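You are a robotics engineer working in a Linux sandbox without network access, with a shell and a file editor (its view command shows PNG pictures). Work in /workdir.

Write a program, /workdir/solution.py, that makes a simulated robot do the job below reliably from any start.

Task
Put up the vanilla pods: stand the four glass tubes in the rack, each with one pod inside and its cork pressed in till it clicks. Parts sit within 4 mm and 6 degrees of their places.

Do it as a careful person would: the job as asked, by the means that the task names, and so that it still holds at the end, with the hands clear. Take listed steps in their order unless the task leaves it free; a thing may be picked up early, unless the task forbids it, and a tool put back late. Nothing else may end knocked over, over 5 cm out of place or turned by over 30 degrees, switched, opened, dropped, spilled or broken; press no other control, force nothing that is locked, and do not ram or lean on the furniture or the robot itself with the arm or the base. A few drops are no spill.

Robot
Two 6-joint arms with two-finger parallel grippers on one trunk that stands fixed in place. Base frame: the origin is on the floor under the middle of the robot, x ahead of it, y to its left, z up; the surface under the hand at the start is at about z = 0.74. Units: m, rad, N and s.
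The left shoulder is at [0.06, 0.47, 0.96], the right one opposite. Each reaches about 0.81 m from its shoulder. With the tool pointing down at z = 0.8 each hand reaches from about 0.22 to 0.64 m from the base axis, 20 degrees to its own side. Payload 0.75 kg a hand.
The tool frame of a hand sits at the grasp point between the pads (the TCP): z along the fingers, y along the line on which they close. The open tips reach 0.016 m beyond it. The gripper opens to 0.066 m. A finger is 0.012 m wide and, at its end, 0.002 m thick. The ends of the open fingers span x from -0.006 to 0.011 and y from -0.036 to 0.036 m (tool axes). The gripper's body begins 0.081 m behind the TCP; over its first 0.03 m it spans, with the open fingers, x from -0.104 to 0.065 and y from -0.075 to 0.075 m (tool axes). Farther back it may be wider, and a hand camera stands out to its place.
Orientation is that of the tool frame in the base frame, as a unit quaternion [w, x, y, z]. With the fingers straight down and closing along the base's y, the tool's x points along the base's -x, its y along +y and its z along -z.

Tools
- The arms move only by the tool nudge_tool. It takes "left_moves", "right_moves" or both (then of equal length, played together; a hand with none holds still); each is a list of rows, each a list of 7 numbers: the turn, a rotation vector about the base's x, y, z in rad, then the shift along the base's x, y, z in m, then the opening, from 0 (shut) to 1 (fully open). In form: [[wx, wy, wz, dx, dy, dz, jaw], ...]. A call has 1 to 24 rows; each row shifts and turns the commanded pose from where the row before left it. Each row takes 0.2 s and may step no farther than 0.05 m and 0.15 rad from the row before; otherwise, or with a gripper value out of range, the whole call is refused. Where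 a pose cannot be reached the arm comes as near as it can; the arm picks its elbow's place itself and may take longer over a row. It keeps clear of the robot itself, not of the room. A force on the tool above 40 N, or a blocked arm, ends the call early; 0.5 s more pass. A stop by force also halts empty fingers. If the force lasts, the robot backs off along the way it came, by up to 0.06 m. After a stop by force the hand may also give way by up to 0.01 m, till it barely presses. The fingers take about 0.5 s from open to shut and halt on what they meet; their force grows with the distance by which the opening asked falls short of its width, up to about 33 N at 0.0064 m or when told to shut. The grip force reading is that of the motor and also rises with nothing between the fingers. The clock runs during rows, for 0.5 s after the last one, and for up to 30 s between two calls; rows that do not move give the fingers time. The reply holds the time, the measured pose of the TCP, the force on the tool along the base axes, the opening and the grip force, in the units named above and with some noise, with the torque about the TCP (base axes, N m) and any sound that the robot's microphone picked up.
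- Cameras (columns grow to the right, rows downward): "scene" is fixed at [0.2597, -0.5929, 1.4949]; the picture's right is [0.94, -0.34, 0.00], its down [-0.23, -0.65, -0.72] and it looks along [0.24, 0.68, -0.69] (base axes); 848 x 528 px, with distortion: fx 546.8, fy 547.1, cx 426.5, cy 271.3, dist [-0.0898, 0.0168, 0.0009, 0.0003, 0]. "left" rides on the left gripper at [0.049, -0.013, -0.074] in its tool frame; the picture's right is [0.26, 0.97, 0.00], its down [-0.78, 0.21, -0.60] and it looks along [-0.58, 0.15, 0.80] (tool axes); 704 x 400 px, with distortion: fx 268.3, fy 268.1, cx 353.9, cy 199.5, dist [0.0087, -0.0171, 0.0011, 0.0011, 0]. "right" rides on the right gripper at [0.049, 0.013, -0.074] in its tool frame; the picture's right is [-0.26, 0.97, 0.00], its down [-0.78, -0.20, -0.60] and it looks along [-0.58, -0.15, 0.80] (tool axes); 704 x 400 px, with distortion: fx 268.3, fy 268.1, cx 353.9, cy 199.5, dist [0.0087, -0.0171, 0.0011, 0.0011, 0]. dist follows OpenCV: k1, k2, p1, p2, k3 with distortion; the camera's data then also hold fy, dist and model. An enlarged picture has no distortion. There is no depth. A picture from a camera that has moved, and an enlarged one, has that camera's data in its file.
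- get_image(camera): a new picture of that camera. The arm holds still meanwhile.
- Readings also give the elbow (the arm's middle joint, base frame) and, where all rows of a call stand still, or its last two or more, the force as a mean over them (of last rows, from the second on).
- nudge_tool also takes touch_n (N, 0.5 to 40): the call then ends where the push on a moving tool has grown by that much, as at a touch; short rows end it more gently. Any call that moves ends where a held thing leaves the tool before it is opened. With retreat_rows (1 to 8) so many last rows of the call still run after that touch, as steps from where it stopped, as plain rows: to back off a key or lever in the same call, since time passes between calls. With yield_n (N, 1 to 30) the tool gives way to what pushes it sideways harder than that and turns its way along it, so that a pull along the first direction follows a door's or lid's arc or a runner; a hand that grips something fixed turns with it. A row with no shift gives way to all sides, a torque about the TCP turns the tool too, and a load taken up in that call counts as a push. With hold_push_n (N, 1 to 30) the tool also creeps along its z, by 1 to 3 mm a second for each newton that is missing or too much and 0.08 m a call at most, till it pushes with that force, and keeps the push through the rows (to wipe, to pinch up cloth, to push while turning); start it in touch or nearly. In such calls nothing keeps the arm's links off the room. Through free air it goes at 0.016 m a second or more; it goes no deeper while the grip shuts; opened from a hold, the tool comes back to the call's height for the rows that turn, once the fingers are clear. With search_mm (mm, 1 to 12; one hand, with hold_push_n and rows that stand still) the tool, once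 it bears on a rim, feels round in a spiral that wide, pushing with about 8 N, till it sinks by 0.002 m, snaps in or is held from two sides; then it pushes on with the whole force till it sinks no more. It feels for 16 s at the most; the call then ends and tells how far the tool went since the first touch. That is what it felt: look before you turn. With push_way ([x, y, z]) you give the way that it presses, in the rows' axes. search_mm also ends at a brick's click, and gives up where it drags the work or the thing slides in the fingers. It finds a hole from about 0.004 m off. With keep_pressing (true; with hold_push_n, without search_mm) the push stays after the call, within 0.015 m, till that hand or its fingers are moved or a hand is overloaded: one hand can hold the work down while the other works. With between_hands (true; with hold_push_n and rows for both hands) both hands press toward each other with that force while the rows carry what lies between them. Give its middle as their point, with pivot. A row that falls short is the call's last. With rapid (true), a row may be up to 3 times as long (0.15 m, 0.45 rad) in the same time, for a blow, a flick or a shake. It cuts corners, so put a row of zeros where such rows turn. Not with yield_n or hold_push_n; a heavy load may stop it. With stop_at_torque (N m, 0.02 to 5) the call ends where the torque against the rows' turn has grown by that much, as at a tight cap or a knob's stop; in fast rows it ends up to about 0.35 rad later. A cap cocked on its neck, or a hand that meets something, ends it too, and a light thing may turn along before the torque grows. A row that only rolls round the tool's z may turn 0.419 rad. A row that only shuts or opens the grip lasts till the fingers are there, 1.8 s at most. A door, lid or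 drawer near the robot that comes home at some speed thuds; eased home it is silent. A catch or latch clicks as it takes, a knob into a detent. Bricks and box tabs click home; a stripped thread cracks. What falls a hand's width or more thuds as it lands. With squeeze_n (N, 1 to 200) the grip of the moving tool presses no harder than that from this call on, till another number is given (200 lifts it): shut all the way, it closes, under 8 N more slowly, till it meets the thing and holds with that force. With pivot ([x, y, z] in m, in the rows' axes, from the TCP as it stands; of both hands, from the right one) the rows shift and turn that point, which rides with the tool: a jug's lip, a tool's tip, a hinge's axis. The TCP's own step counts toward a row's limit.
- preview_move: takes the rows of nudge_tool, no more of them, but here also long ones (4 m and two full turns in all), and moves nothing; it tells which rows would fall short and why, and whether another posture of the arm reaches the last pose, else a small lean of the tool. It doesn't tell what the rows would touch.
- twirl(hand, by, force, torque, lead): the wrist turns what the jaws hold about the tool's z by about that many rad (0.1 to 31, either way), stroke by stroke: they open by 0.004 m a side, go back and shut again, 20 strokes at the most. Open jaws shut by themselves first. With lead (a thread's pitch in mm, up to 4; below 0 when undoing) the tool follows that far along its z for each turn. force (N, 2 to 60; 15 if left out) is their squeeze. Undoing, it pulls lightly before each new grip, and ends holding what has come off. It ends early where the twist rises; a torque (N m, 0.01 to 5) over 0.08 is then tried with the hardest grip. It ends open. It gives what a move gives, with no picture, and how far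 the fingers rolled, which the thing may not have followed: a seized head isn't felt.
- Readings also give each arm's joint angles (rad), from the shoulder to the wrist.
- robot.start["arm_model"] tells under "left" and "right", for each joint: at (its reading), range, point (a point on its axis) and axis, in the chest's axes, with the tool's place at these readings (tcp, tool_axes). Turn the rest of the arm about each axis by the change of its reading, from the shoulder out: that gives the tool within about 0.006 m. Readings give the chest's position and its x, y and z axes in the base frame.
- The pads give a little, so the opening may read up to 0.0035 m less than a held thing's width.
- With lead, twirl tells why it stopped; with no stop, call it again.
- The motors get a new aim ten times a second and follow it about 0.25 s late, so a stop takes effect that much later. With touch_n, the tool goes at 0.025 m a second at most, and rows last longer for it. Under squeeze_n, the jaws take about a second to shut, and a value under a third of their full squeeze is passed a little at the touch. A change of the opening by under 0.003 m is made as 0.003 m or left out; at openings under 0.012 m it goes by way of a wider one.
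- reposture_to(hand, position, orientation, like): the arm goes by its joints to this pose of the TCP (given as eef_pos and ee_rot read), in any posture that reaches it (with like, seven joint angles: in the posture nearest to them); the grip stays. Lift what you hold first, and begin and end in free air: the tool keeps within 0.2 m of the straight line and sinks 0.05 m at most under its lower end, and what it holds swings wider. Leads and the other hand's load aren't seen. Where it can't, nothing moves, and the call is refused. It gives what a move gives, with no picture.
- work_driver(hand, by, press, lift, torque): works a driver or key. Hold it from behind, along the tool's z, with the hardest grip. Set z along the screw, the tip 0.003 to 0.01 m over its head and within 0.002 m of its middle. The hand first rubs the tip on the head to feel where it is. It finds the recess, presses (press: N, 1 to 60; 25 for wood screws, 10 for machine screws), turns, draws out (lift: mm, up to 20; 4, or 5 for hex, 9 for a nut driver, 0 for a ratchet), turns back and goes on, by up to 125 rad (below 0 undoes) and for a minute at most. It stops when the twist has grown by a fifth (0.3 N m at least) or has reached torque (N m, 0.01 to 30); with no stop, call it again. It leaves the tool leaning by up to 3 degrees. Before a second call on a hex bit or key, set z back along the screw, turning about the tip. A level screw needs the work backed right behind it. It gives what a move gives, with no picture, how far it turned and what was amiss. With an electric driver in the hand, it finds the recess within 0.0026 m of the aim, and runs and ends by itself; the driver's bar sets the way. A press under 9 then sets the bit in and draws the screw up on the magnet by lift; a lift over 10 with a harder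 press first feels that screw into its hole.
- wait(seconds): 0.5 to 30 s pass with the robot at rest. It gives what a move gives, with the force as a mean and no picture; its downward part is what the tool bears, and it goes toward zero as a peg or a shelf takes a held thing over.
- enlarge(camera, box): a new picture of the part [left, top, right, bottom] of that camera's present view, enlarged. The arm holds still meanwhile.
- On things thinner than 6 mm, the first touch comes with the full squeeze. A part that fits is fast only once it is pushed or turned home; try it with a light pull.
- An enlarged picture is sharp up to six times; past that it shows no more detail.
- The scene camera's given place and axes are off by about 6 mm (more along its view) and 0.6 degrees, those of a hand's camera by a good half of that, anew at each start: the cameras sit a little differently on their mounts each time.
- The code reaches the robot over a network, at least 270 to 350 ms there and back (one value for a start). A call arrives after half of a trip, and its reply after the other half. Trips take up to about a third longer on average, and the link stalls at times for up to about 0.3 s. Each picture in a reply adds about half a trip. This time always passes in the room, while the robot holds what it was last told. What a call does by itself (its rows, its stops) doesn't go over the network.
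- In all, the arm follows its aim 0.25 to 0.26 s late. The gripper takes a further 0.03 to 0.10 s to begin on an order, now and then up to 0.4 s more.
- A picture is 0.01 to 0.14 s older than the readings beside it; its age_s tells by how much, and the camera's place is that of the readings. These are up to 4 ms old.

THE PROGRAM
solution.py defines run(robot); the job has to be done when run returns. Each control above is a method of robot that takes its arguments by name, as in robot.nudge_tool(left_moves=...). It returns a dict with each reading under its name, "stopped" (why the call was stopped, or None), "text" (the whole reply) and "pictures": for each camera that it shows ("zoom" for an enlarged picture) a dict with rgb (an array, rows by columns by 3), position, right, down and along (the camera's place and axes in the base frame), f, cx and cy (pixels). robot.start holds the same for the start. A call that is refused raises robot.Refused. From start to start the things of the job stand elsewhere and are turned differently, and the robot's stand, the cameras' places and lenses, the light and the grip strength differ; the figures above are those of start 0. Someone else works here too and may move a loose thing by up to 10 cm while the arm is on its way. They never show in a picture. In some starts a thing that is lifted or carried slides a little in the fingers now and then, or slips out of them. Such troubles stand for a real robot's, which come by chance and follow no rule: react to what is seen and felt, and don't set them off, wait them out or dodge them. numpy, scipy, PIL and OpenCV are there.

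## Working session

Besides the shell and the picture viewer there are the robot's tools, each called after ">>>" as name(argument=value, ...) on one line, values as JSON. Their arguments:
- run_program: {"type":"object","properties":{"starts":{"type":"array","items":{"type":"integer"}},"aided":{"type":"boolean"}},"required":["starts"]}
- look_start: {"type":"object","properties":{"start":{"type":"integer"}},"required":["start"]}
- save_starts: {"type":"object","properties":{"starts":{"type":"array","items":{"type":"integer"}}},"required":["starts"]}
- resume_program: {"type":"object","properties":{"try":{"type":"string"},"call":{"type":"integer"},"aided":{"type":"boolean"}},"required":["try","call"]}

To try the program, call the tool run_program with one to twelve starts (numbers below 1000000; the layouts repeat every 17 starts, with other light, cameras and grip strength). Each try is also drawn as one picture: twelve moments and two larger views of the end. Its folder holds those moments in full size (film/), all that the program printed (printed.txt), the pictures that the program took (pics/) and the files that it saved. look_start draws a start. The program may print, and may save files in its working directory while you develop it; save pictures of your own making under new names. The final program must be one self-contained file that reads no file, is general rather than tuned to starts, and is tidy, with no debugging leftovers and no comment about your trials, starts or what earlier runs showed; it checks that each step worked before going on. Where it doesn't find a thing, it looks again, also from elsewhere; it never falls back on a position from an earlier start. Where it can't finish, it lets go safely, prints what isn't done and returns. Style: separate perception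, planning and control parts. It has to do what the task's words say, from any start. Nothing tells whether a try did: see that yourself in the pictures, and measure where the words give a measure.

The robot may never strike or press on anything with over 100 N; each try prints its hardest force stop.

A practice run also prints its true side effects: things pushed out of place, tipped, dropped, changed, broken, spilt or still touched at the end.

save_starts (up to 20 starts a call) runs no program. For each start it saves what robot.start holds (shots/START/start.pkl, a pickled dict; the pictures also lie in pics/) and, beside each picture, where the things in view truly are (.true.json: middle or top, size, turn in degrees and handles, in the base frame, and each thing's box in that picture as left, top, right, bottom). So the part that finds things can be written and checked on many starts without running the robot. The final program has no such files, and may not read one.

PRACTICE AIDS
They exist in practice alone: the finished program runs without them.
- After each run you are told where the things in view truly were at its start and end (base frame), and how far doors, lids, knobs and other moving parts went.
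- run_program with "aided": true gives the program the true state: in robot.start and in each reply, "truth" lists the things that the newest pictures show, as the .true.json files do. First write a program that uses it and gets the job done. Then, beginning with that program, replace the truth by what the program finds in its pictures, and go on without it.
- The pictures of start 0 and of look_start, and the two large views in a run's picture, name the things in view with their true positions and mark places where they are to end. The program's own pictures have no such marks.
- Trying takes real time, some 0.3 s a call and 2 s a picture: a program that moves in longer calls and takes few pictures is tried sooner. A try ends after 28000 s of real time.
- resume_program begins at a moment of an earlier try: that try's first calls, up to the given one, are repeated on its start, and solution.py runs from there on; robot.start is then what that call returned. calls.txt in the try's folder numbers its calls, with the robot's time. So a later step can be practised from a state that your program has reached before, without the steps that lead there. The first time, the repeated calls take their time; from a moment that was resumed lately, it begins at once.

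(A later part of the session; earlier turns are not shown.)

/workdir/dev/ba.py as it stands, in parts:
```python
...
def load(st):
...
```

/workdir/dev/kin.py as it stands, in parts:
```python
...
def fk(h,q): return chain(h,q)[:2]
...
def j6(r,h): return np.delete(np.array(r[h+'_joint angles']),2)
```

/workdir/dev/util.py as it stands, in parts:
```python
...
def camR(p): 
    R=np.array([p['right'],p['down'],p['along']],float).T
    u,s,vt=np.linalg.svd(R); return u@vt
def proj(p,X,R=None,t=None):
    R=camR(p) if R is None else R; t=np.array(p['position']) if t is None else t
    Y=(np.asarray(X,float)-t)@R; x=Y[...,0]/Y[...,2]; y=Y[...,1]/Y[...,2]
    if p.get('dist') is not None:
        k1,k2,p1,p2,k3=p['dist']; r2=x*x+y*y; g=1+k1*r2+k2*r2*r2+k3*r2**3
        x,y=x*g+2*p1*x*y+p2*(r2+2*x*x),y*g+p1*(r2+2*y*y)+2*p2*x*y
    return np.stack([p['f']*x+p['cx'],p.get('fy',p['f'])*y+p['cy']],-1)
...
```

```bash
cd /workdir; ls; ls dev runs shots; wc -l dev/*.py; cat dev/kin.py; cat dev/util.py
```

```text
dev
pics
runs
shots
solution.py
start0
tmp
dev:
ba.py
calib.py
exp1.py
exp2.py
exp3.py
exp4.py
kin.py
t1.py
t2.py
t3.py
t4.py
t5.py
util.py

runs:
002_start1
003_start12
004_start12
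005_start12
005_start3
005_start6
005_start9
006_start13
006_start6
007_start1
007_start15
007_start6
009_start1

shots:
0
1
10
1000
1001
1002
1003
1004
1005
11
12
13
14
15
16
17
2
29
3
34
4
46
5
6
7
8
9
   83 dev/ba.py
   89 dev/calib.py
   40 dev/exp1.py
   52 dev/exp2.py
   59 dev/exp3.py
   50 dev/exp4.py
   35 dev/kin.py
   11 dev/t1.py
   18 dev/t2.py
   18 dev/t3.py
   10 dev/t4.py
   22 dev/t5.py
   43 dev/util.py
  530 total
import numpy as np
from scipy.spatial.transform import Rotation as Rot
SIDE={'left':-1,'right':1}
UP,FORE,HAND,BEND=np.hypot(.3,.06),0.3,0.2,np.arctan2(.06,.3)
LO=np.array([-3.054,-1.815,0.035,-3.054,-1.832,-3.054]);HI=np.array([3.054,1.2217,3.106,3.054,2.199,3.054])
def rz(a): c,s=np.cos(a),np.sin(a); return np.array([[c,-s,0],[s,c,0],[0,0,1.]])
def ry(a): c,s=np.cos(a),np.sin(a); return np.array([[c,0,s],[0,1,0],[-s,0,c]])
def rx(a): c,s=np.cos(a),np.sin(a); return np.array([[1,0,0],[0,c,-s],[0,s,c]])
def chain(h,q):
    s=SIDE[h]; S=np.array([.06,-.47*s,.96]); A=rz(s*q[0])
    E=S+A@ry(q[1]+BEND)[:,2]*UP; B=A@ry(q[1]+q[2]); W=E+B[:,2]*FORE
    C=B@rz(s*q[3]); R=C@ry(q[4])@rz(s*q[5]); P=W+R[:,2]*HAND
    ax=np.array([[0,0,s],A[:,1],A[:,1],s*B[:,2],C[:,1],s*R[:,2]]); pt=np.array([S,S,E,W,W,W])
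    return P,R,ax,pt
def fk(h,q): return chain(h,q)[:2]
def jac(h,q):
    P,R,ax,pt=chain(h,q); return np.vstack([np.cross(ax,P-pt).T,ax.T])
def ik_all(h,P,R):
    s=SIDE[h]; w=P-R[:,2]*HAND-[.06,-.47*s,.96]; d=np.linalg.norm(w)
    c=(d*d-UP**2-FORE**2)/(2*UP*FORE)
    if abs(c)>1: return []
    e=np.arccos(c); yaw=np.arctan2(w[1],w[0]); a=np.arctan2(np.hypot(w[0],w[1]),w[2])-np.arctan2(FORE*np.sin(e),UP+FORE*np.cos(e))
    M=(rz(yaw)@ry(a+e)).T@R; out=[]
    for k in (1,-1):
        q=np.array([s*yaw,a-BEND,e+BEND,s*np.arctan2(k*M[1,2],k*M[0,2]),k*np.arccos(np.clip(M[2,2],-1,1)),s*np.arctan2(k*M[2,1],-k*M[2,0])])
        if np.all(q>LO) and np.all(q<HI): out.append(q)
    return out
def ik(h,P,R,near):
    o=ik_all(h,P,R)
    return min(o,key=lambda q:np.abs(q-near).sum()) if o else None
def toolR(heading,lean,roll=0):
    return rz(np.radians(heading))@ry(np.pi-np.radians(lean))@rz(np.radians(roll))
def quatR(q): return Rot.from_quat(np.r_[q[1:],q[0]]).as_matrix()
def rv(R): return Rot.from_matrix(R).as_rotvec()
def j6(r,h): return np.delete(np.array(r[h+'_joint angles']),2)
import numpy as np, json, pickle, cv2
from scipy.spatial.transform import Rotation as Rot
from scipy.optimize import least_squares
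np.set_printoptions(precision=4,suppress=True,linewidth=170)
def camR(p): 
    R=np.array([p['right'],p['down'],p['along']],float).T
    u,s,vt=np.linalg.svd(R); return u@vt
def proj(p,X,R=None,t=None):
    R=camR(p) if R is None else R; t=np.array(p['position']) if t is None else t
    Y=(np.asarray(X,float)-t)@R; x=Y[...,0]/Y[...,2]; y=Y[...,1]/Y[...,2]
    if p.get('dist') is not None:
        k1,k2,p1,p2,k3=p['dist']; r2=x*x+y*y; g=1+k1*r2+k2*r2*r2+k3*r2**3
        x,y=x*g+2*p1*x*y+p2*(r2+2*x*x),y*g+p1*(r2+2*y*y)+2*p2*x*y
    return np.stack([p['f']*x+p['cx'],p.get('fy',p['f'])*y+p['cy']],-1)
def corners(t):
    R=Rot.from_euler('ZX',[t['yaw'],t['tilt']],degrees=True).as_matrix()
    s=np.array([[a,b,c] for a in(-.5,.5) for b in(-.5,.5) for c in(-.5,.5)])*t['size']
    return s@R.T+t['centre']
def boxpnp(p,things,W=None):
    th=[t for t in things if 'box' in t]
    R0=camR(p);t0=np.array(p['position'])
    def res(x):
        R=Rot.from_rotvec(x[:3]).as_matrix()@R0; out=[]
        for t in th:
            uv=proj(p,corners(t),R,t0+x[3:]); out+=list(np.r_[uv.min(0),uv.max(0)]-t['box'])
        return np.array(out)
    s=least_squares(res,np.zeros(6),loss='soft_l1',f_scale=1.0)
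    return s.x,np.median(np.abs(s.fun)),np.median(np.abs(res(np.zeros(6)))),len(th)
def ray(p,uv):
    uv=np.asarray(uv,float)
    if p.get('dist') is not None:
        K=np.array([[p['f'],0,p['cx']],[0,p.get('fy',p['f']),p['cy']],[0,0,1]])
        xy=cv2.undistortPoints(uv.reshape(-1,1,2),K,np.array(p['dist'],float)).reshape(uv.shape)
    else: xy=(uv-[p['cx'],p['cy']])/p['f']
    return np.concatenate([xy,np.ones(xy.shape[:-1]+(1,))],-1)@camR(p).T
def onz(p,uv,z):
    d=ray(p,uv); t=np.array(p['position']); return t+d*((z-t[2])/d[...,2])[...,None]
def ortho(p,img,c,yaw,half,z,res):
    a=np.radians(yaw); ex=np.array([np.cos(a),np.sin(a),0]); ey=np.array([-np.sin(a),np.cos(a),0])
    u=np.arange(-half[0],half[0],res); v=np.arange(half[1],-half[1],-res)
    X=np.array([c[0],c[1],z])+u[None,:,None]*ex+v[:,None,None]*ey
    uv=proj(p,X).astype(np.float32)
    return cv2.remap(img,uv[...,0],uv[...,1],cv2.INTER_LINEAR)
```

```bash
cd /workdir; cat dev/calib.py; cat dev/ba.py; cat dev/exp4.py
```

```text
from util import *; from kin import *
from scipy.ndimage import map_coordinates, gaussian_filter
def truth(st):
    T={}
    import re,glob
    for c in ('scene','left','right'):
        for t in json.load(open(f'../shots/{st%17}/pics/000_{c}.true.json'))['things']: T[(t['name'],tuple(t['centre']))]=t
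    T=list(T.values()); pods=np.array([t['centre'] for t in T if 'pod' in t['name'] and 'board' not in t['name']]); tubes=np.array([t['centre'] for t in T if t['name']=='glass tube'])
    def row(P):
        P=P[np.argsort(P[:,1])]; d=P[-1]-P[0]; return P.mean(0),np.arctan2(-d[0],d[1])
    pc,pa=row(pods); tc,ta=row(tubes); r=[t for t in T if t['name']=='tube rack'][0]
    return dict(pod=np.r_[(pc+rz(pa)@[-0.035,-0.001,0])[:2],pa],tube=np.r_[(tc+rz(ta)@[0,0.001,0])[:2],ta],rack=np.r_[r['centre'][:2],np.radians(r['yaw'])])
def rect(a,b,z,n=14):
    C=np.array([[a,b],[-a,b],[-a,-b],[a,-b],[a,b]]); P=[];T=[]
    for p,q in zip(C,C[1:]):
        for s in np.linspace(.06,.94,n): P.append([*(p+(q-p)*s),z]); T.append([*(q-p),0])
    T=np.array(T); return np.array(P),T/np.linalg.norm(T,axis=1)[:,None]
def circ(c,r,n=16):
    a=np.arange(n)*2*np.pi/n; return np.c_[c[0]+r*np.cos(a),c[1]+r*np.sin(a),np.full(n,c[2])],np.c_[-np.sin(a),np.cos(a),0*a]
def model(W,cam):
    P=[];T=[];K=[]
    def add(p,t,w,k,drop=0):
        p=p@rz(w[2]).T+[w[0],w[1],0]; t=t@rz(w[2]).T
        out=np.cross(t,[0,0,1]); p[:,2]-=drop*(np.einsum('ij,ij->i',out,cam-p)>0)
        P.append(p);T.append(t);K.append(np.full(len(p),k))
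    add(*rect(.125,.11,.748),W['pod'],0,.008); add(*rect(.11,.125,.748),W['tube'],0,.008)
    for k in range(4): add(*circ([(k-1.5)*.052,0,.798],.0154),W['rack'],1)
    return np.vstack(P),np.vstack(T),np.concatenate(K)
def chans(rgb):
    I=np.log(gaussian_filter(rgb.astype(float),(0.7,0.7,0))+12)
    return np.stack([(I[...,0]-I[...,1])*3,-I.mean(2)*0.8]),rgb.max(2)
def fit(p,W,free=(),x0=None,draw=None):
    ch,mx=chans(p['rgb']); R0=camR(p); t0=np.array(p['position']); H,Wd=mx.shape
    dark=cv2.dilate((cv2.morphologyEx(((p['rgb'].max(2).astype(int)-p['rgb'].min(2)<16)&(mx<150)).astype(np.uint8),cv2.MORPH_OPEN,np.ones((5,5)))),np.ones((7,7)))
    def pr(x):
        w=dict(W)
        for i,k in enumerate(free): w[k]=W[k]+x[6+3*i:9+3*i]
        P,T,K=model(w,t0); R=Rot.from_rotvec(x[:3]).as_matrix()@R0; t=t0+x[3:6]
        uv=proj(p,P,R,t); d=proj(p,P+T*1e-4,R,t)-uv; d/=np.linalg.norm(d,axis=1)[:,None]
        Y=(P-t)@R
        return uv,np.c_[d[:,1],-d[:,0]],K,(Y[:,2]>0.03)&(np.abs(Y[:,0])<1.4*Y[:,2])&(np.abs(Y[:,1])<0.9*Y[:,2])
    def samp(uv,n,K,s):
        q=uv[:,None]+n[:,None]*s[None,:,None]
        return map_coordinates(ch,[np.broadcast_to(K[:,None],q.shape[:2]),q[...,1],q[...,0]],order=1,mode='nearest')
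    x=np.zeros(6+3*len(free)) if x0 is None else x0.copy()
    if x0 is None:
        best=[]; g=np.radians(np.arange(-7,7.1,1)); cs=np.stack([gaussian_filter(c,1.5) for c in ch])
        for c in g[::2]:
            x[:3]=R0[:,2]*c; uv,n,K,ok=pr(x); uv,n,K=uv[ok],n[ok],K[ok]
            P=model(W,t0)[0][ok]
            for a in g:
                for b in g:
                    w=R0@[a,b,c]; u=proj(p,P,Rot.from_rotvec(w).as_matrix()@R0,t0)
                    i=np.clip(np.round(u+3*n).astype(int),0,[Wd-1,H-1]); o=np.clip(np.round(u-3*n).astype(int),0,[Wd-1,H-1])
                    best.append((np.clip(cs[K,i[:,1],i[:,0]]-cs[K,o[:,1],o[:,0]],-.5,.8).sum(),w))
        x[:3]=max(best,key=lambda b:b[0])[1]
    for L in (10,8,6,4,3,2.5,2):
        uv,n,K,ok=pr(x); s=np.arange(-L-1,L+1.01,.25); v=samp(uv,n,K,s); g=(v[:,8:]-v[:,:-8]); s=s[4:-4]; k=g.argmax(1); m=uv+n*s[k][:,None]
        ok&=(g.max(1)>0.15)&(m[:,0]>2)&(m[:,0]<Wd-3)&(m[:,1]>2)&(m[:,1]<H-3)&(k>0)&(k<len(s)-1)
        mi=np.clip(m.astype(int),0,[Wd-1,H-1]); ok&=(dark[mi[:,1],mi[:,0]]==0)|(K==1)
        if ok.sum()<25: return None
        sig=np.r_[[.1]*3,[.03]*3,[.001,.001,.005]*len(free)]
        S=least_squares(lambda x:np.r_[((pr(x)[0]-m)*n).sum(1)[ok],x/sig],x,loss='cauchy',f_scale=max(.5,L/4),x_scale=sig,max_nfev=8); x=S.x
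    if draw is not None:
        im=p['rgb'][...,::-1].copy()
        for u,o in zip(pr(x)[0],ok): 
            if abs(u).max()<3000: cv2.circle(im,tuple(np.round(u).astype(int)),1,(0,0,255) if o else (255,0,0),-1)
        draw.append(im)
    cov=np.linalg.inv(S.jac.T@S.jac)
    return x,ok.sum(),np.median(np.abs(S.fun)),np.sqrt(np.diag(cov))[:6]
if __name__=='__main__':
  out=[]
  for st in (12,3,6,9):
    L=pickle.load(open(f'../runs/005_start{st}/log.pkl','rb')); W=truth(st); ims=[]
    S=pickle.load(open(f'../shots/{st}/start.pkl','rb'))
    L=[dict(kind='move',r=S)]+[dict(kind='pic',h=h,p=S['pictures'][h]) for h in SIDE]+L
    for h in SIDE:
      for l in L:
        if l['kind']=='move': r=l['r']; continue
        if l['h']!=h: continue
        f=fit(l['p'],W,draw=ims)
        if f is None: continue
        x,n,res,sd=f; P=np.array(r[h+'_eef_pos']); t=l['p']['position']; dR=Rot.from_rotvec(x[:3]).as_matrix()
        dP=t+x[3:6]+dR@(P-t)-P; q=j6(r,h); R=quatR(r[h+'_ee_rot'])
        print(st,h[0],q.round(2),'n%3d %.2f'%(n,res),'rot',np.degrees(x[:3]).round(1),'tool',np.degrees(x[:3]@R).round(1),'tcp',(dP*1e3).round(0),'sd %.1f'%(sd[3:].max()*1e3))
        out.append((st,h,q,x[:3],dP,sd,res,n))
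    if st==3:
        ims=[cv2.resize(i,(528,300)) for i in ims[:12]]; cv2.imwrite('../tmp/a.png',np.vstack([np.hstack(ims[i:i+3]) for i in range(0,12,3)]))
  pickle.dump(out,open('../tmp/cal.pkl','wb'))
from calib import *
import sys,calib
def load(st):
    L=pickle.load(open(f'../runs/007_start{st}/log.pkl','rb')); V=[]
    for l in L:
        if l['kind']=='move': r=l['r']; continue
        if l['h']=='scene': continue
        h=l['h']; p=l['p']; ch,mx=chans(p['rgb'])
        V.append(dict(h=h,p=p,q=j6(r,h),P=np.array(r[h+'_eef_pos']),ch=ch,F=np.r_[r[h+'_ft_force'],r[h+'_moment']]))
    masks={}
    for h in SIDE:
        m=np.median([v['p']['rgb'].max(2) for v in V if v['h']==h],0)<95
        masks[h]=cv2.dilate(cv2.morphologyEx(m.astype(np.uint8),cv2.MORPH_CLOSE,np.ones((5,5))),np.ones((13,13)))
    return V,masks
def grav(h,q):
    P,R,ax,pt=chain(h,q); W=pt[3];E=pt[2];S=pt[1]
    ms=[((S+E)/2,.8,1),((E+W)/2,.7,2),(W+R[:,2]*.035,.2,4),(W+R[:,2]*.1-R[:,0]*.01,.6,5)]
    return np.array([sum(np.dot(ax[j],np.cross(c-pt[j],[0,0,-9.8*m])) for c,m,k in ms if k>=j) for j in range(6)])
NP=6+3+6+6+6
def campose(v,x):
    h=v['h']; q=v['q']; g=v.setdefault('g',grav(h,q))
    P0,R0=fk(h,q); P1,R1=fk(h,q+x[:6]+x[15:21]*g+x[21:27]*np.tanh(g/0.1))
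    Rc=camR(v['p']); t=np.array(v['p']['position'])
    return R1@Rot.from_rotvec(x[12:15]).as_matrix()@R0.T@Rc, P1+x[6:9]+R1@(R0.T@(t-P0)+x[9:12])
def model2(W,cam,g):
    P=[];T=[];K=[]
    def add(p,t,w,k,drop=0):
        p=p@rz(w[2]).T+[w[0],w[1],0]; t=t@rz(w[2]).T
        out=np.cross(t,[0,0,1]); f=np.einsum('ij,ij->i',out,cam-p)>0; p[:,2]-=drop*f
        P.append(p);T.append(t);K.append(np.where(f&(drop>0),-1,k))
    add(*rect(.125+g[0],.11+g[0],.748+g[1]),W[0],0,.008); add(*rect(.11+g[0],.125+g[0],.748+g[1]),W[1],0,.008)
    for k in range(4): add(*circ([(k-1.5)*(.052+g[2]),0,.798],.0154+g[3]),W[2],1)
    add(*rect(.107+g[4],.03+g[5],.798,10),W[2],0,.001)
    return np.vstack(P),np.vstack(T),np.concatenate(K)
def assoc(v,R,t,W,g,L,mask):
    p=v['p']; P,T,K=model2(W,t,g); uv=proj(p,P,R,t); d=proj(p,P+T*1e-4,R,t)-uv; d/=np.linalg.norm(d,axis=1)[:,None]; n=np.c_[d[:,1],-d[:,0]]
    Y=(P-t)@R; ok=(Y[:,2]>0.03)&(np.abs(Y[:,0])<1.4*Y[:,2])&(np.abs(Y[:,1])<0.9*Y[:,2])&(K>=0)
    s=np.arange(-L-1,L+1.01,.25); q=uv[:,None]+n[:,None]*s[None,:,None]
    rgb=gaussian_filter(v['p']['rgb'].astype(float),(.6,.6,0)) if 'lin' not in v else None
    if rgb is not None: v['lin']=np.stack([(rgb[...,0]-rgb[...,1])/50,-rgb.mean(2)/100])
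    val=map_coordinates(v['lin'],[np.broadcast_to(K.clip(0)[:,None],q.shape[:2]),q[...,1],q[...,0]],order=3,prefilter=False,mode='nearest')
    gr=val[:,8:]-val[:,:-8]; s=s[4:-4]; k=gr.argmax(1); m=uv+n*s[k][:,None]
    ok&=(gr.max(1)>0.25)&(m[:,0]>3)&(m[:,0]<700)&(m[:,1]>3)&(m[:,1]<396)&(k>0)&(k<len(s)-1)
    mi=np.clip(m.astype(int),0,[703,399]); ok&=mask[mi[:,1],mi[:,0]]==0
    v['obs']=(ok,m[ok],n[ok])
def solve(V,X,sig,fs):
    def rv_(v,X):
        x=X[:NP] if v['h']=='left' else X[NP:2*NP]; R,t=campose(v,x); W=X[2*NP:2*NP+9].reshape(3,3); g=X[-6:]
        ok,m,n=v['obs']; return ((proj(v['p'],model2(W,np.array(v['p']['position']),g)[0][ok],R,t)-m)*n).sum(1)
    for it in range(3):
        A=np.diag(1/sig**2); b=-(X-X0)/sig**2; rs=[]
        for v in V:
            r=rv_(v,X); o=0 if v['h']=='left' else NP; idx=[i for i in list(range(o,o+NP))+list(range(2*NP,len(X))) if sig[i]>1e-6]
            J=np.zeros((len(r),len(X)))
            for i in idx: d=X.copy(); d[i]+=1e-5; J[:,i]=(rv_(v,d)-r)/1e-5
            w=1/(1+(r/fs)**2); A+=J.T@(J*w[:,None]); b-=J.T@(w*r); rs.append(r)
        X=X+np.linalg.solve(A,b)
    return X,rs
st=int(sys.argv[1]); V,masks=load(st); W=truth(st)
X0=np.r_[np.zeros(2*NP),W['pod'],W['tube'],W['rack'],np.zeros(6)]; X=X0.copy()
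def sigs(base=1,sag=1,play=1): return np.r_[np.tile(np.r_[[.05]*6,[.02*base+1e-7]*3,[.003]*3,[.007]*3,[1e-7]+[.01*sag+1e-7]*5,[1e-7]+[.01*play+1e-7]*5],2),[.001,.001,.008]*3,[.001,.001,1e-7,.001,.001,.001]]
for h,o in (('left',0),('right',NP)):
    rows=[]
    for v in V:
        if v['h']!=h or len(rows)>9: continue
        f=fit(v['p'],W)
        if f and f[1]>40: rows.append((v,Rot.from_rotvec(f[0][:3]).as_matrix()@camR(v['p']),v['p']['position']+f[0][3:6]))
    def res(x):
        o=[x[:9]/.05]
        for v,R,t in rows:
            a,b=campose(v,np.r_[x,np.zeros(NP-9)]); o+=[rv(a@R.T)/.01,(b-t)/.004]
        return np.concatenate(o)
    X[o:o+9]=least_squares(res,np.zeros(9),loss='cauchy').x
def reassoc(L):
    for v in V: assoc(v,*campose(v,X[:NP] if v['h']=='left' else X[NP:2*NP]),X[2*NP:2*NP+9].reshape(3,3),X[-6:],L,masks[v['h']])
for L in (10,7,5,3):
    reassoc(L); X,rs=solve(V,X,sigs(),L/4)
for name,k in (('full',(1,1,1)),('noplay',(1,1,0)),('offs+base',(1,0,0)),('offs+sag',(0,1,0)),('offs',(0,0,0))):
    s=sigs(*k); Y=np.where(s<1e-6,X0,X); Y,rs=solve(V,Y,s,2); Y,rs=solve(V,Y,s,.7)
    print(name,'median %.3f'%np.median(np.abs(np.concatenate(rs))),'p90 %.2f'%np.percentile(np.abs(np.concatenate(rs)),90))
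    if name in('full','offs+base','offs+sag'):
      for o in (0,NP): y=Y[o:o+NP]; print('   dq',np.degrees(y[:6]).round(2),'base',(y[6:9]*1e3).round(1),'mount',(y[9:12]*1e3).round(1),np.degrees(y[12:15]).round(2),'sag',np.degrees(y[16:21]).round(2),'play',np.degrees(y[22:27]).round(2))
    if name=='full': print('   geo',(Y[-6:]*1e3).round(2),((Y-X0)[2*NP:2*NP+9]*1e3).round(1),'per view',[round(float(np.median(np.abs(r))),1) for r in rs if len(r)])
import pickle,time
class A:
    def __init__(s,robot):
        s.r=robot; s.last=robot.start; s.log=[]
        s.cmd={h:(np.array(robot.start[h+'_eef_pos']),toolR(0,0)) for h in SIDE}
        s.qc={h:ik(h,*s.cmd[h],j6(robot.start,h)) for h in SIDE}; s.jaw={h:1. for h in SIDE}
    def go(s,tg,step=0.04,**kw):
        n=1
        while True:
            rows={}
            for h,q in tg.items():
                ps=[fk(h,s.qc[h]+(q-s.qc[h])*k/n) for k in range(n+1)]
                rows[h]=np.array([np.r_[rv(b[1]@a[1].T),b[0]-a[0],s.jaw[h]] for a,b in zip(ps,ps[1:])])
            if all(np.linalg.norm(r[:,:3],axis=1).max()<0.14 and np.linalg.norm(r[:,3:6],axis=1).max()<step for r in rows.values()): break
            n+=1
        for k in range(0,n,24):
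            s.last=s.r.nudge_tool(**{h+'_moves':r[k:k+24].tolist() for h,r in rows.items()},**kw)
            if s.last['stopped']: print('STOP',s.last['stopped'])
        s.qc.update(tg); s.rec()
    def rec(s):
        s.log.append(dict(kind='move',qc=dict(s.qc),r={k:v for k,v in s.last.items() if k!='pictures'}))
    def pose(s,**kw):
        tg={h:ik(h,np.array(v[0]),v[1],s.qc[h]) for h,v in kw.items()}
        if any(v is None for v in tg.values()): print('no ik',kw); return
        s.go(tg)
    def pic(s,h):
        r=s.r.get_image(camera=h); s.log.append(dict(kind='pic',h=h,p=r['pictures'][h]))

def R2q(R): q=Rot.from_matrix(R).as_quat(); return np.r_[q[3],q[:3]]
def rep(a,h,q):
    P,R=fk(h,q); t=a.last['t']
    a.last=a.r.reposture_to(hand=h,position=P.tolist(),orientation=R2q(R).tolist(),like=np.insert(q,2,0).tolist())
    a.qc[h]=q; a.rec(); pass


def run(robot):
    a=A(robot)
    rep(a,'left',ik('left',np.array([.36,.2,1.12]),toolR(-75,85,180-15),np.array([0,0,2,1,1,1])))
    for jaw in (1,0.):
      a.jaw['right']=jaw
      for hd,ln in ((0,80),(50,30)):
        for ro in ((-160,-115,-70,-25,20,65,110,155) if jaw and hd==0 else (-90,0,90)):
            q=ik('right',np.array([.47,-.1,.89]),toolR(hd,ln,ro),np.array([.6,.3,2,-1.5,1,0]))
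            if q is None: print('no',hd,ln,ro); continue
            try: rep(a,'right',q)
            except robot.Refused as e: print(e); continue
            a.go({'right':q}); a.pic('left'); a.pic('right')
    for jaw in (0,.15,.3,.45,.6,.8,1):
        a.jaw['right']=jaw; a.go({'right':q}); a.go({'right':q}); a.pic('right')
    pickle.dump(a.log,open('log.pkl','wb'))
```

View /workdir/start0/pics/000_scene.png

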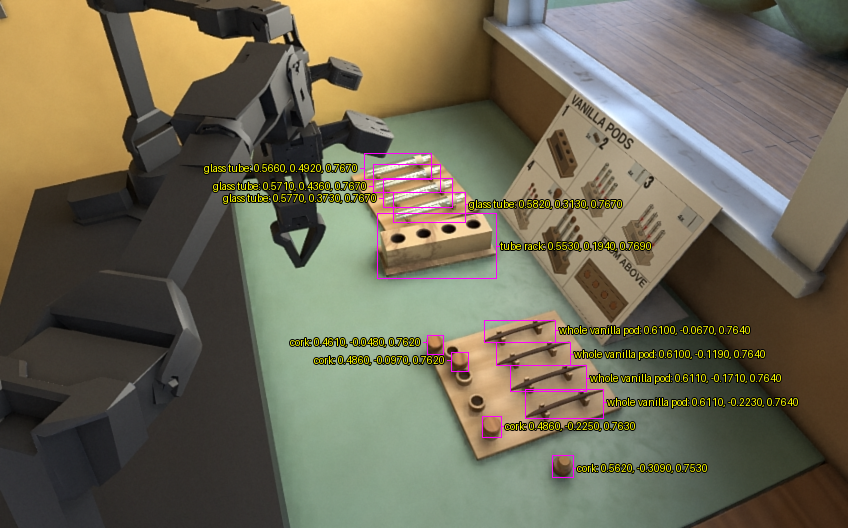

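```bash
cd /workdir/dev; cat > t6.py <<'E'
from util import *; from kin import *
L=pickle.load(open('../runs/009_start1/log.pkl','rb'))
ims=[l['p']['rgb'][...,::-1] for l in L if l['kind']=='pic' and l['h']=='left']
print(len(ims))
ims=[cv2.resize(i,(528,300)) for i in ims[:12]]
cv2.imwrite('../tmp/a.png',np.vstack([np.hstack(ims[i:i+3]) for i in range(0,12,3)]))
ims=[l['p']['rgb'][...,::-1] for l in L if l['kind']=='pic' and l['h']=='right']
ims=[cv2.resize(i,(528,300)) for i in ims[-9:]]
cv2.imwrite('../tmp/b.png',np.vstack([np.hstack(ims[i:i+3]) for i in range(0,9,3)]))
E
python t6.py; cat ../shots/0/pics/000_scene.true.json | head -c 3500
```

```text
17
{"time_s": 0.0, "things": [{"name": "tube rack", "centre": [0.553, 0.194, 0.769], "size": [0.23, 0.09, 0.058], "yaw": 176.0, "tilt": 0, "foot_top_z": [0.74, 0.798], "box": [377, 213, 496, 278]}, {"name": "glass tube", "centre": [0.566, 0.492, 0.767], "size": [0.024, 0.024, 0.165], "yaw": 95.0, "tilt": 90, "foot_top_z": [0.753, 0.781], "box": [364, 153, 431, 179]}, {"name": "glass tube", "centre": [0.571, 0.436, 0.767], "size": [0.024, 0.024, 0.165], "yaw": 95.0, "tilt": 90, "foot_top_z": [0.753, 0.781], "box": [373, 164, 440, 192]}, {"name": "glass tube", "centre": [0.577, 0.373, 0.767], "size": [0.024, 0.024, 0.165], "yaw": 95.0, "tilt": 90, "foot_top_z": [0.753, 0.781], "box": [383, 178, 452, 207]}, {"name": "glass tube", "centre": [0.582, 0.313, 0.767], "size": [0.024, 0.024, 0.165], "yaw": 95.0, "tilt": 90, "foot_top_z": [0.753, 0.781], "box": [393, 192, 465, 222]}, {"name": "whole vanilla pod", "centre": [0.61, -0.067, 0.764], "size": [0.009, 0.005, 0.136], "yaw": 90.0, "tilt": 90, "foot_top_z": [0.761, 0.767], "box": [484, 320, 555, 342]}, {"name": "whole vanilla pod", "centre": [0.61, -0.119, 0.764], "size": [0.009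, 0.005, 0.136], "yaw": 90.0, "tilt": 90, "foot_top_z": [0.761, 0.767], "box": [496, 342, 570, 365]}, {"name": "whole vanilla pod", "centre": [0.611, -0.171, 0.764], "size": [0.009, 0.005, 0.136], "yaw": 90.0, "tilt": 90, "foot_top_z": [0.761, 0.767], "box": [510, 365, 586, 391]}, {"name": "whole vanilla pod", "centre": [0.611, -0.223, 0.764], "size": [0.009, 0.005, 0.136], "yaw": 90.0, "tilt": 90, "foot_top_z": [0.761, 0.767], "box": [525, 389, 603, 418]}, {"name": "cork", "centre": [0.461, -0.048, 0.762], "size": [0.028, 0.028, 0.026], "yaw": 89.0, "tilt": 0, "foot_top_z": [0.749, 0.775], "box": [427, 335, 443, 354]}, {"name": "cork", "centre": [0.562, -0.309, 0.753], "size": [0.028, 0.028, 0.026], "yaw": 109.0, "tilt": 180, "foot_top_z": [0.74, 0.766], "box": [552, 455, 573, 477]}, {"name": "cork", "centre": [0.486, -0.097, 0.762], "size": [0.028, 0.028, 0.026], "yaw": 75.0, "tilt": 3, "foot_top_z": [0.748, 0.776], "box": [451, 352, 468, 371]}, {"name": "cork", "centre": [0.486, -0.225, 0.763], "size": [0.028, 0.028, 0.026], "yaw": -90.0, "tilt": 0, "foot_top_z": [0.75, 0.776], "box": [482, 416, 501, 437]}]}
```

View /workdir/tmp/a.png

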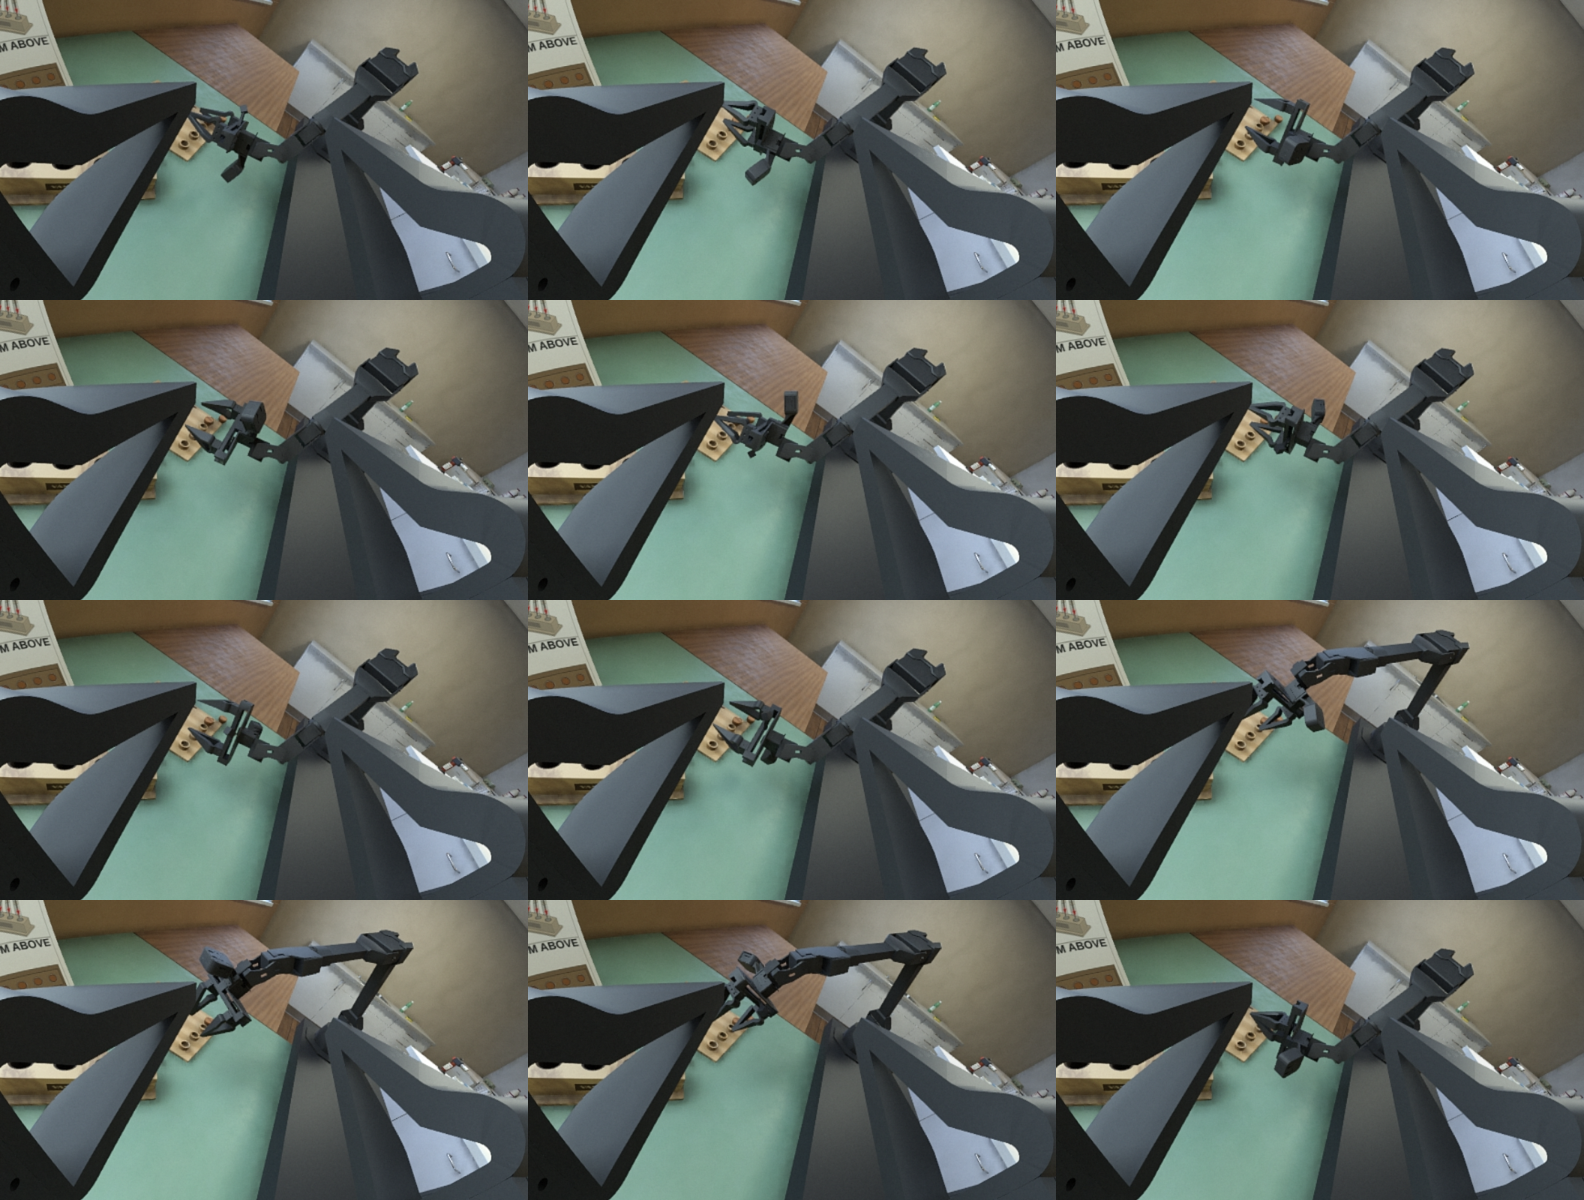

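View /workdir/tmp/b.png

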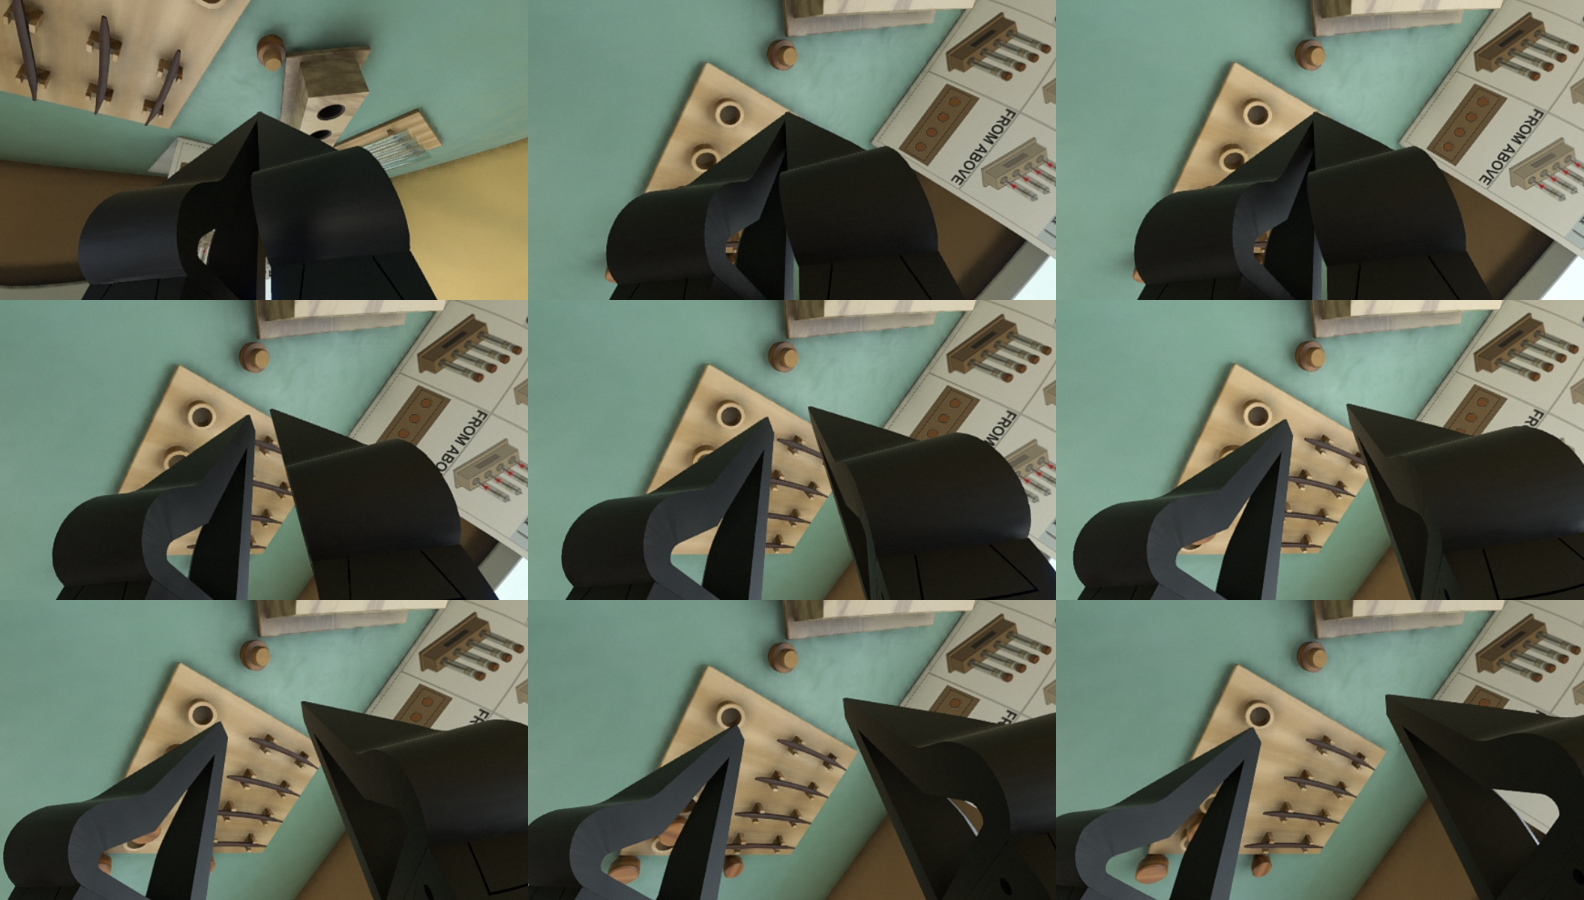

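```bash
cd /workdir/dev; cat > t7.py <<'E'
from util import *; from kin import *
L=pickle.load(open('../runs/009_start1/log.pkl','rb'))
cal={'left':(np.radians([-0.09,0.06,-0.62,0.53,2.54,1.41]),np.array([4.3,0.3,-3.4])/1e3,np.array([-3.8,2.7,1.2])/1e3,np.radians([.32,-.22,-.09])),
'right':(np.radians([-.05,.01,-.09,-.09,-.65,-1.72]),np.array([-2.6,1.2,-.2])/1e3,np.array([.9,1.7,1.4])/1e3,np.radians([.29,-.17,-.08]))}
def campose(h,q,p):
    dq,b,m,mr=cal[h]; P0,R0=fk(h,q); P1,R1=fk(h,q+dq); Rc=camR(p); t=np.array(p['position'])
    return R1@Rot.from_rotvec(mr).as_matrix()@R0.T@Rc, P1+b+R1@(R0.T@(t-P0)+m)
V=[];O=[]
for l in L:
    if l['kind']=='move': r=l['r']; continue
    P,R=fk('right',j6(r,'right')+cal['right'][0]); P=P+cal['right'][1]
    Rc,t=campose(l['h'],j6(r,l['h']),l['p'])
    (V if l['h']=='left' else O).append((l['p'],R.T@Rc,R.T@(t-P),r['right_gripper_width']))
pickle.dump((V,O),open('../tmp/grip.pkl','wb'))
ims=[]
for p,R,t,w in V:
    d=t/np.linalg.norm(t); print(d.round(2),np.linalg.norm(t).round(3),w)
    ez=np.array([0,0,1.]); ex=np.cross(ez,d); ex/=np.linalg.norm(ex); ey=np.cross(d,ex)
    u=np.arange(-.13,.13,.00065); v=np.arange(.03,-.23,-.00065)
    X=u[None,:,None]*ex+v[:,None,None]*ey; uv=proj(p,X,R,t).astype(np.float32)
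    im=cv2.remap(p['rgb'][...,::-1],uv[...,0],uv[...,1],cv2.INTER_CUBIC); im=(255*(im/255.)**.6).astype(np.uint8)
    for k in np.arange(-.12,.13,.04): cv2.line(im,(int((k+.13)/.00065),0),(int((k+.13)/.00065),400),(0,255,255) if abs(k)>.01 else (0,0,255),1)
    for k in np.arange(0,-.23,-.04): cv2.line(im,(0,int((.03-k)/.00065)),(400,int((.03-k)/.00065)),(0,255,255),1)
    cv2.putText(im,'ex %.2f %.2f dz %.2f'%(ex[0],ex[1],d[2]),(5,390),0,.6,(255,255,255),2)
    ims.append(im[:400,:400])
ims=ims[:8]+ims[11:15]
cv2.imwrite('../tmp/a.png',np.vstack([np.hstack(ims[i:i+4]) for i in range(0,12,4)]))
E
python t7.py
```

```text
[ 0.27 -0.91 -0.32] 0.472 0.0661
[-0.44 -0.84 -0.32] 0.473 0.0661
[-0.9  -0.28 -0.32] 0.473 0.0661
[-0.84  0.44 -0.32] 0.475 0.0661
[-0.28  0.9  -0.32] 0.475 0.0661
[ 0.45  0.84 -0.32] 0.476 0.0661
[ 0.9   0.29 -0.32] 0.477 0.0661
[ 0.84 -0.44 -0.32] 0.477 0.0661
[-0.62 -0.71 -0.32] 0.484 0.0661
[-0.71  0.63 -0.31] 0.483 0.0661
[ 0.63  0.71 -0.31] 0.482 0.0661
[-0.76 -0.57 -0.32] 0.476 0.0
[-0.57  0.76 -0.32] 0.477 0.0
[ 0.76  0.56 -0.32] 0.477 0.0
[-0.63 -0.71 -0.3 ] 0.479 0.0
[-0.71  0.64 -0.3 ] 0.478 0.0
[ 0.64  0.71 -0.29] 0.478 0.0
```

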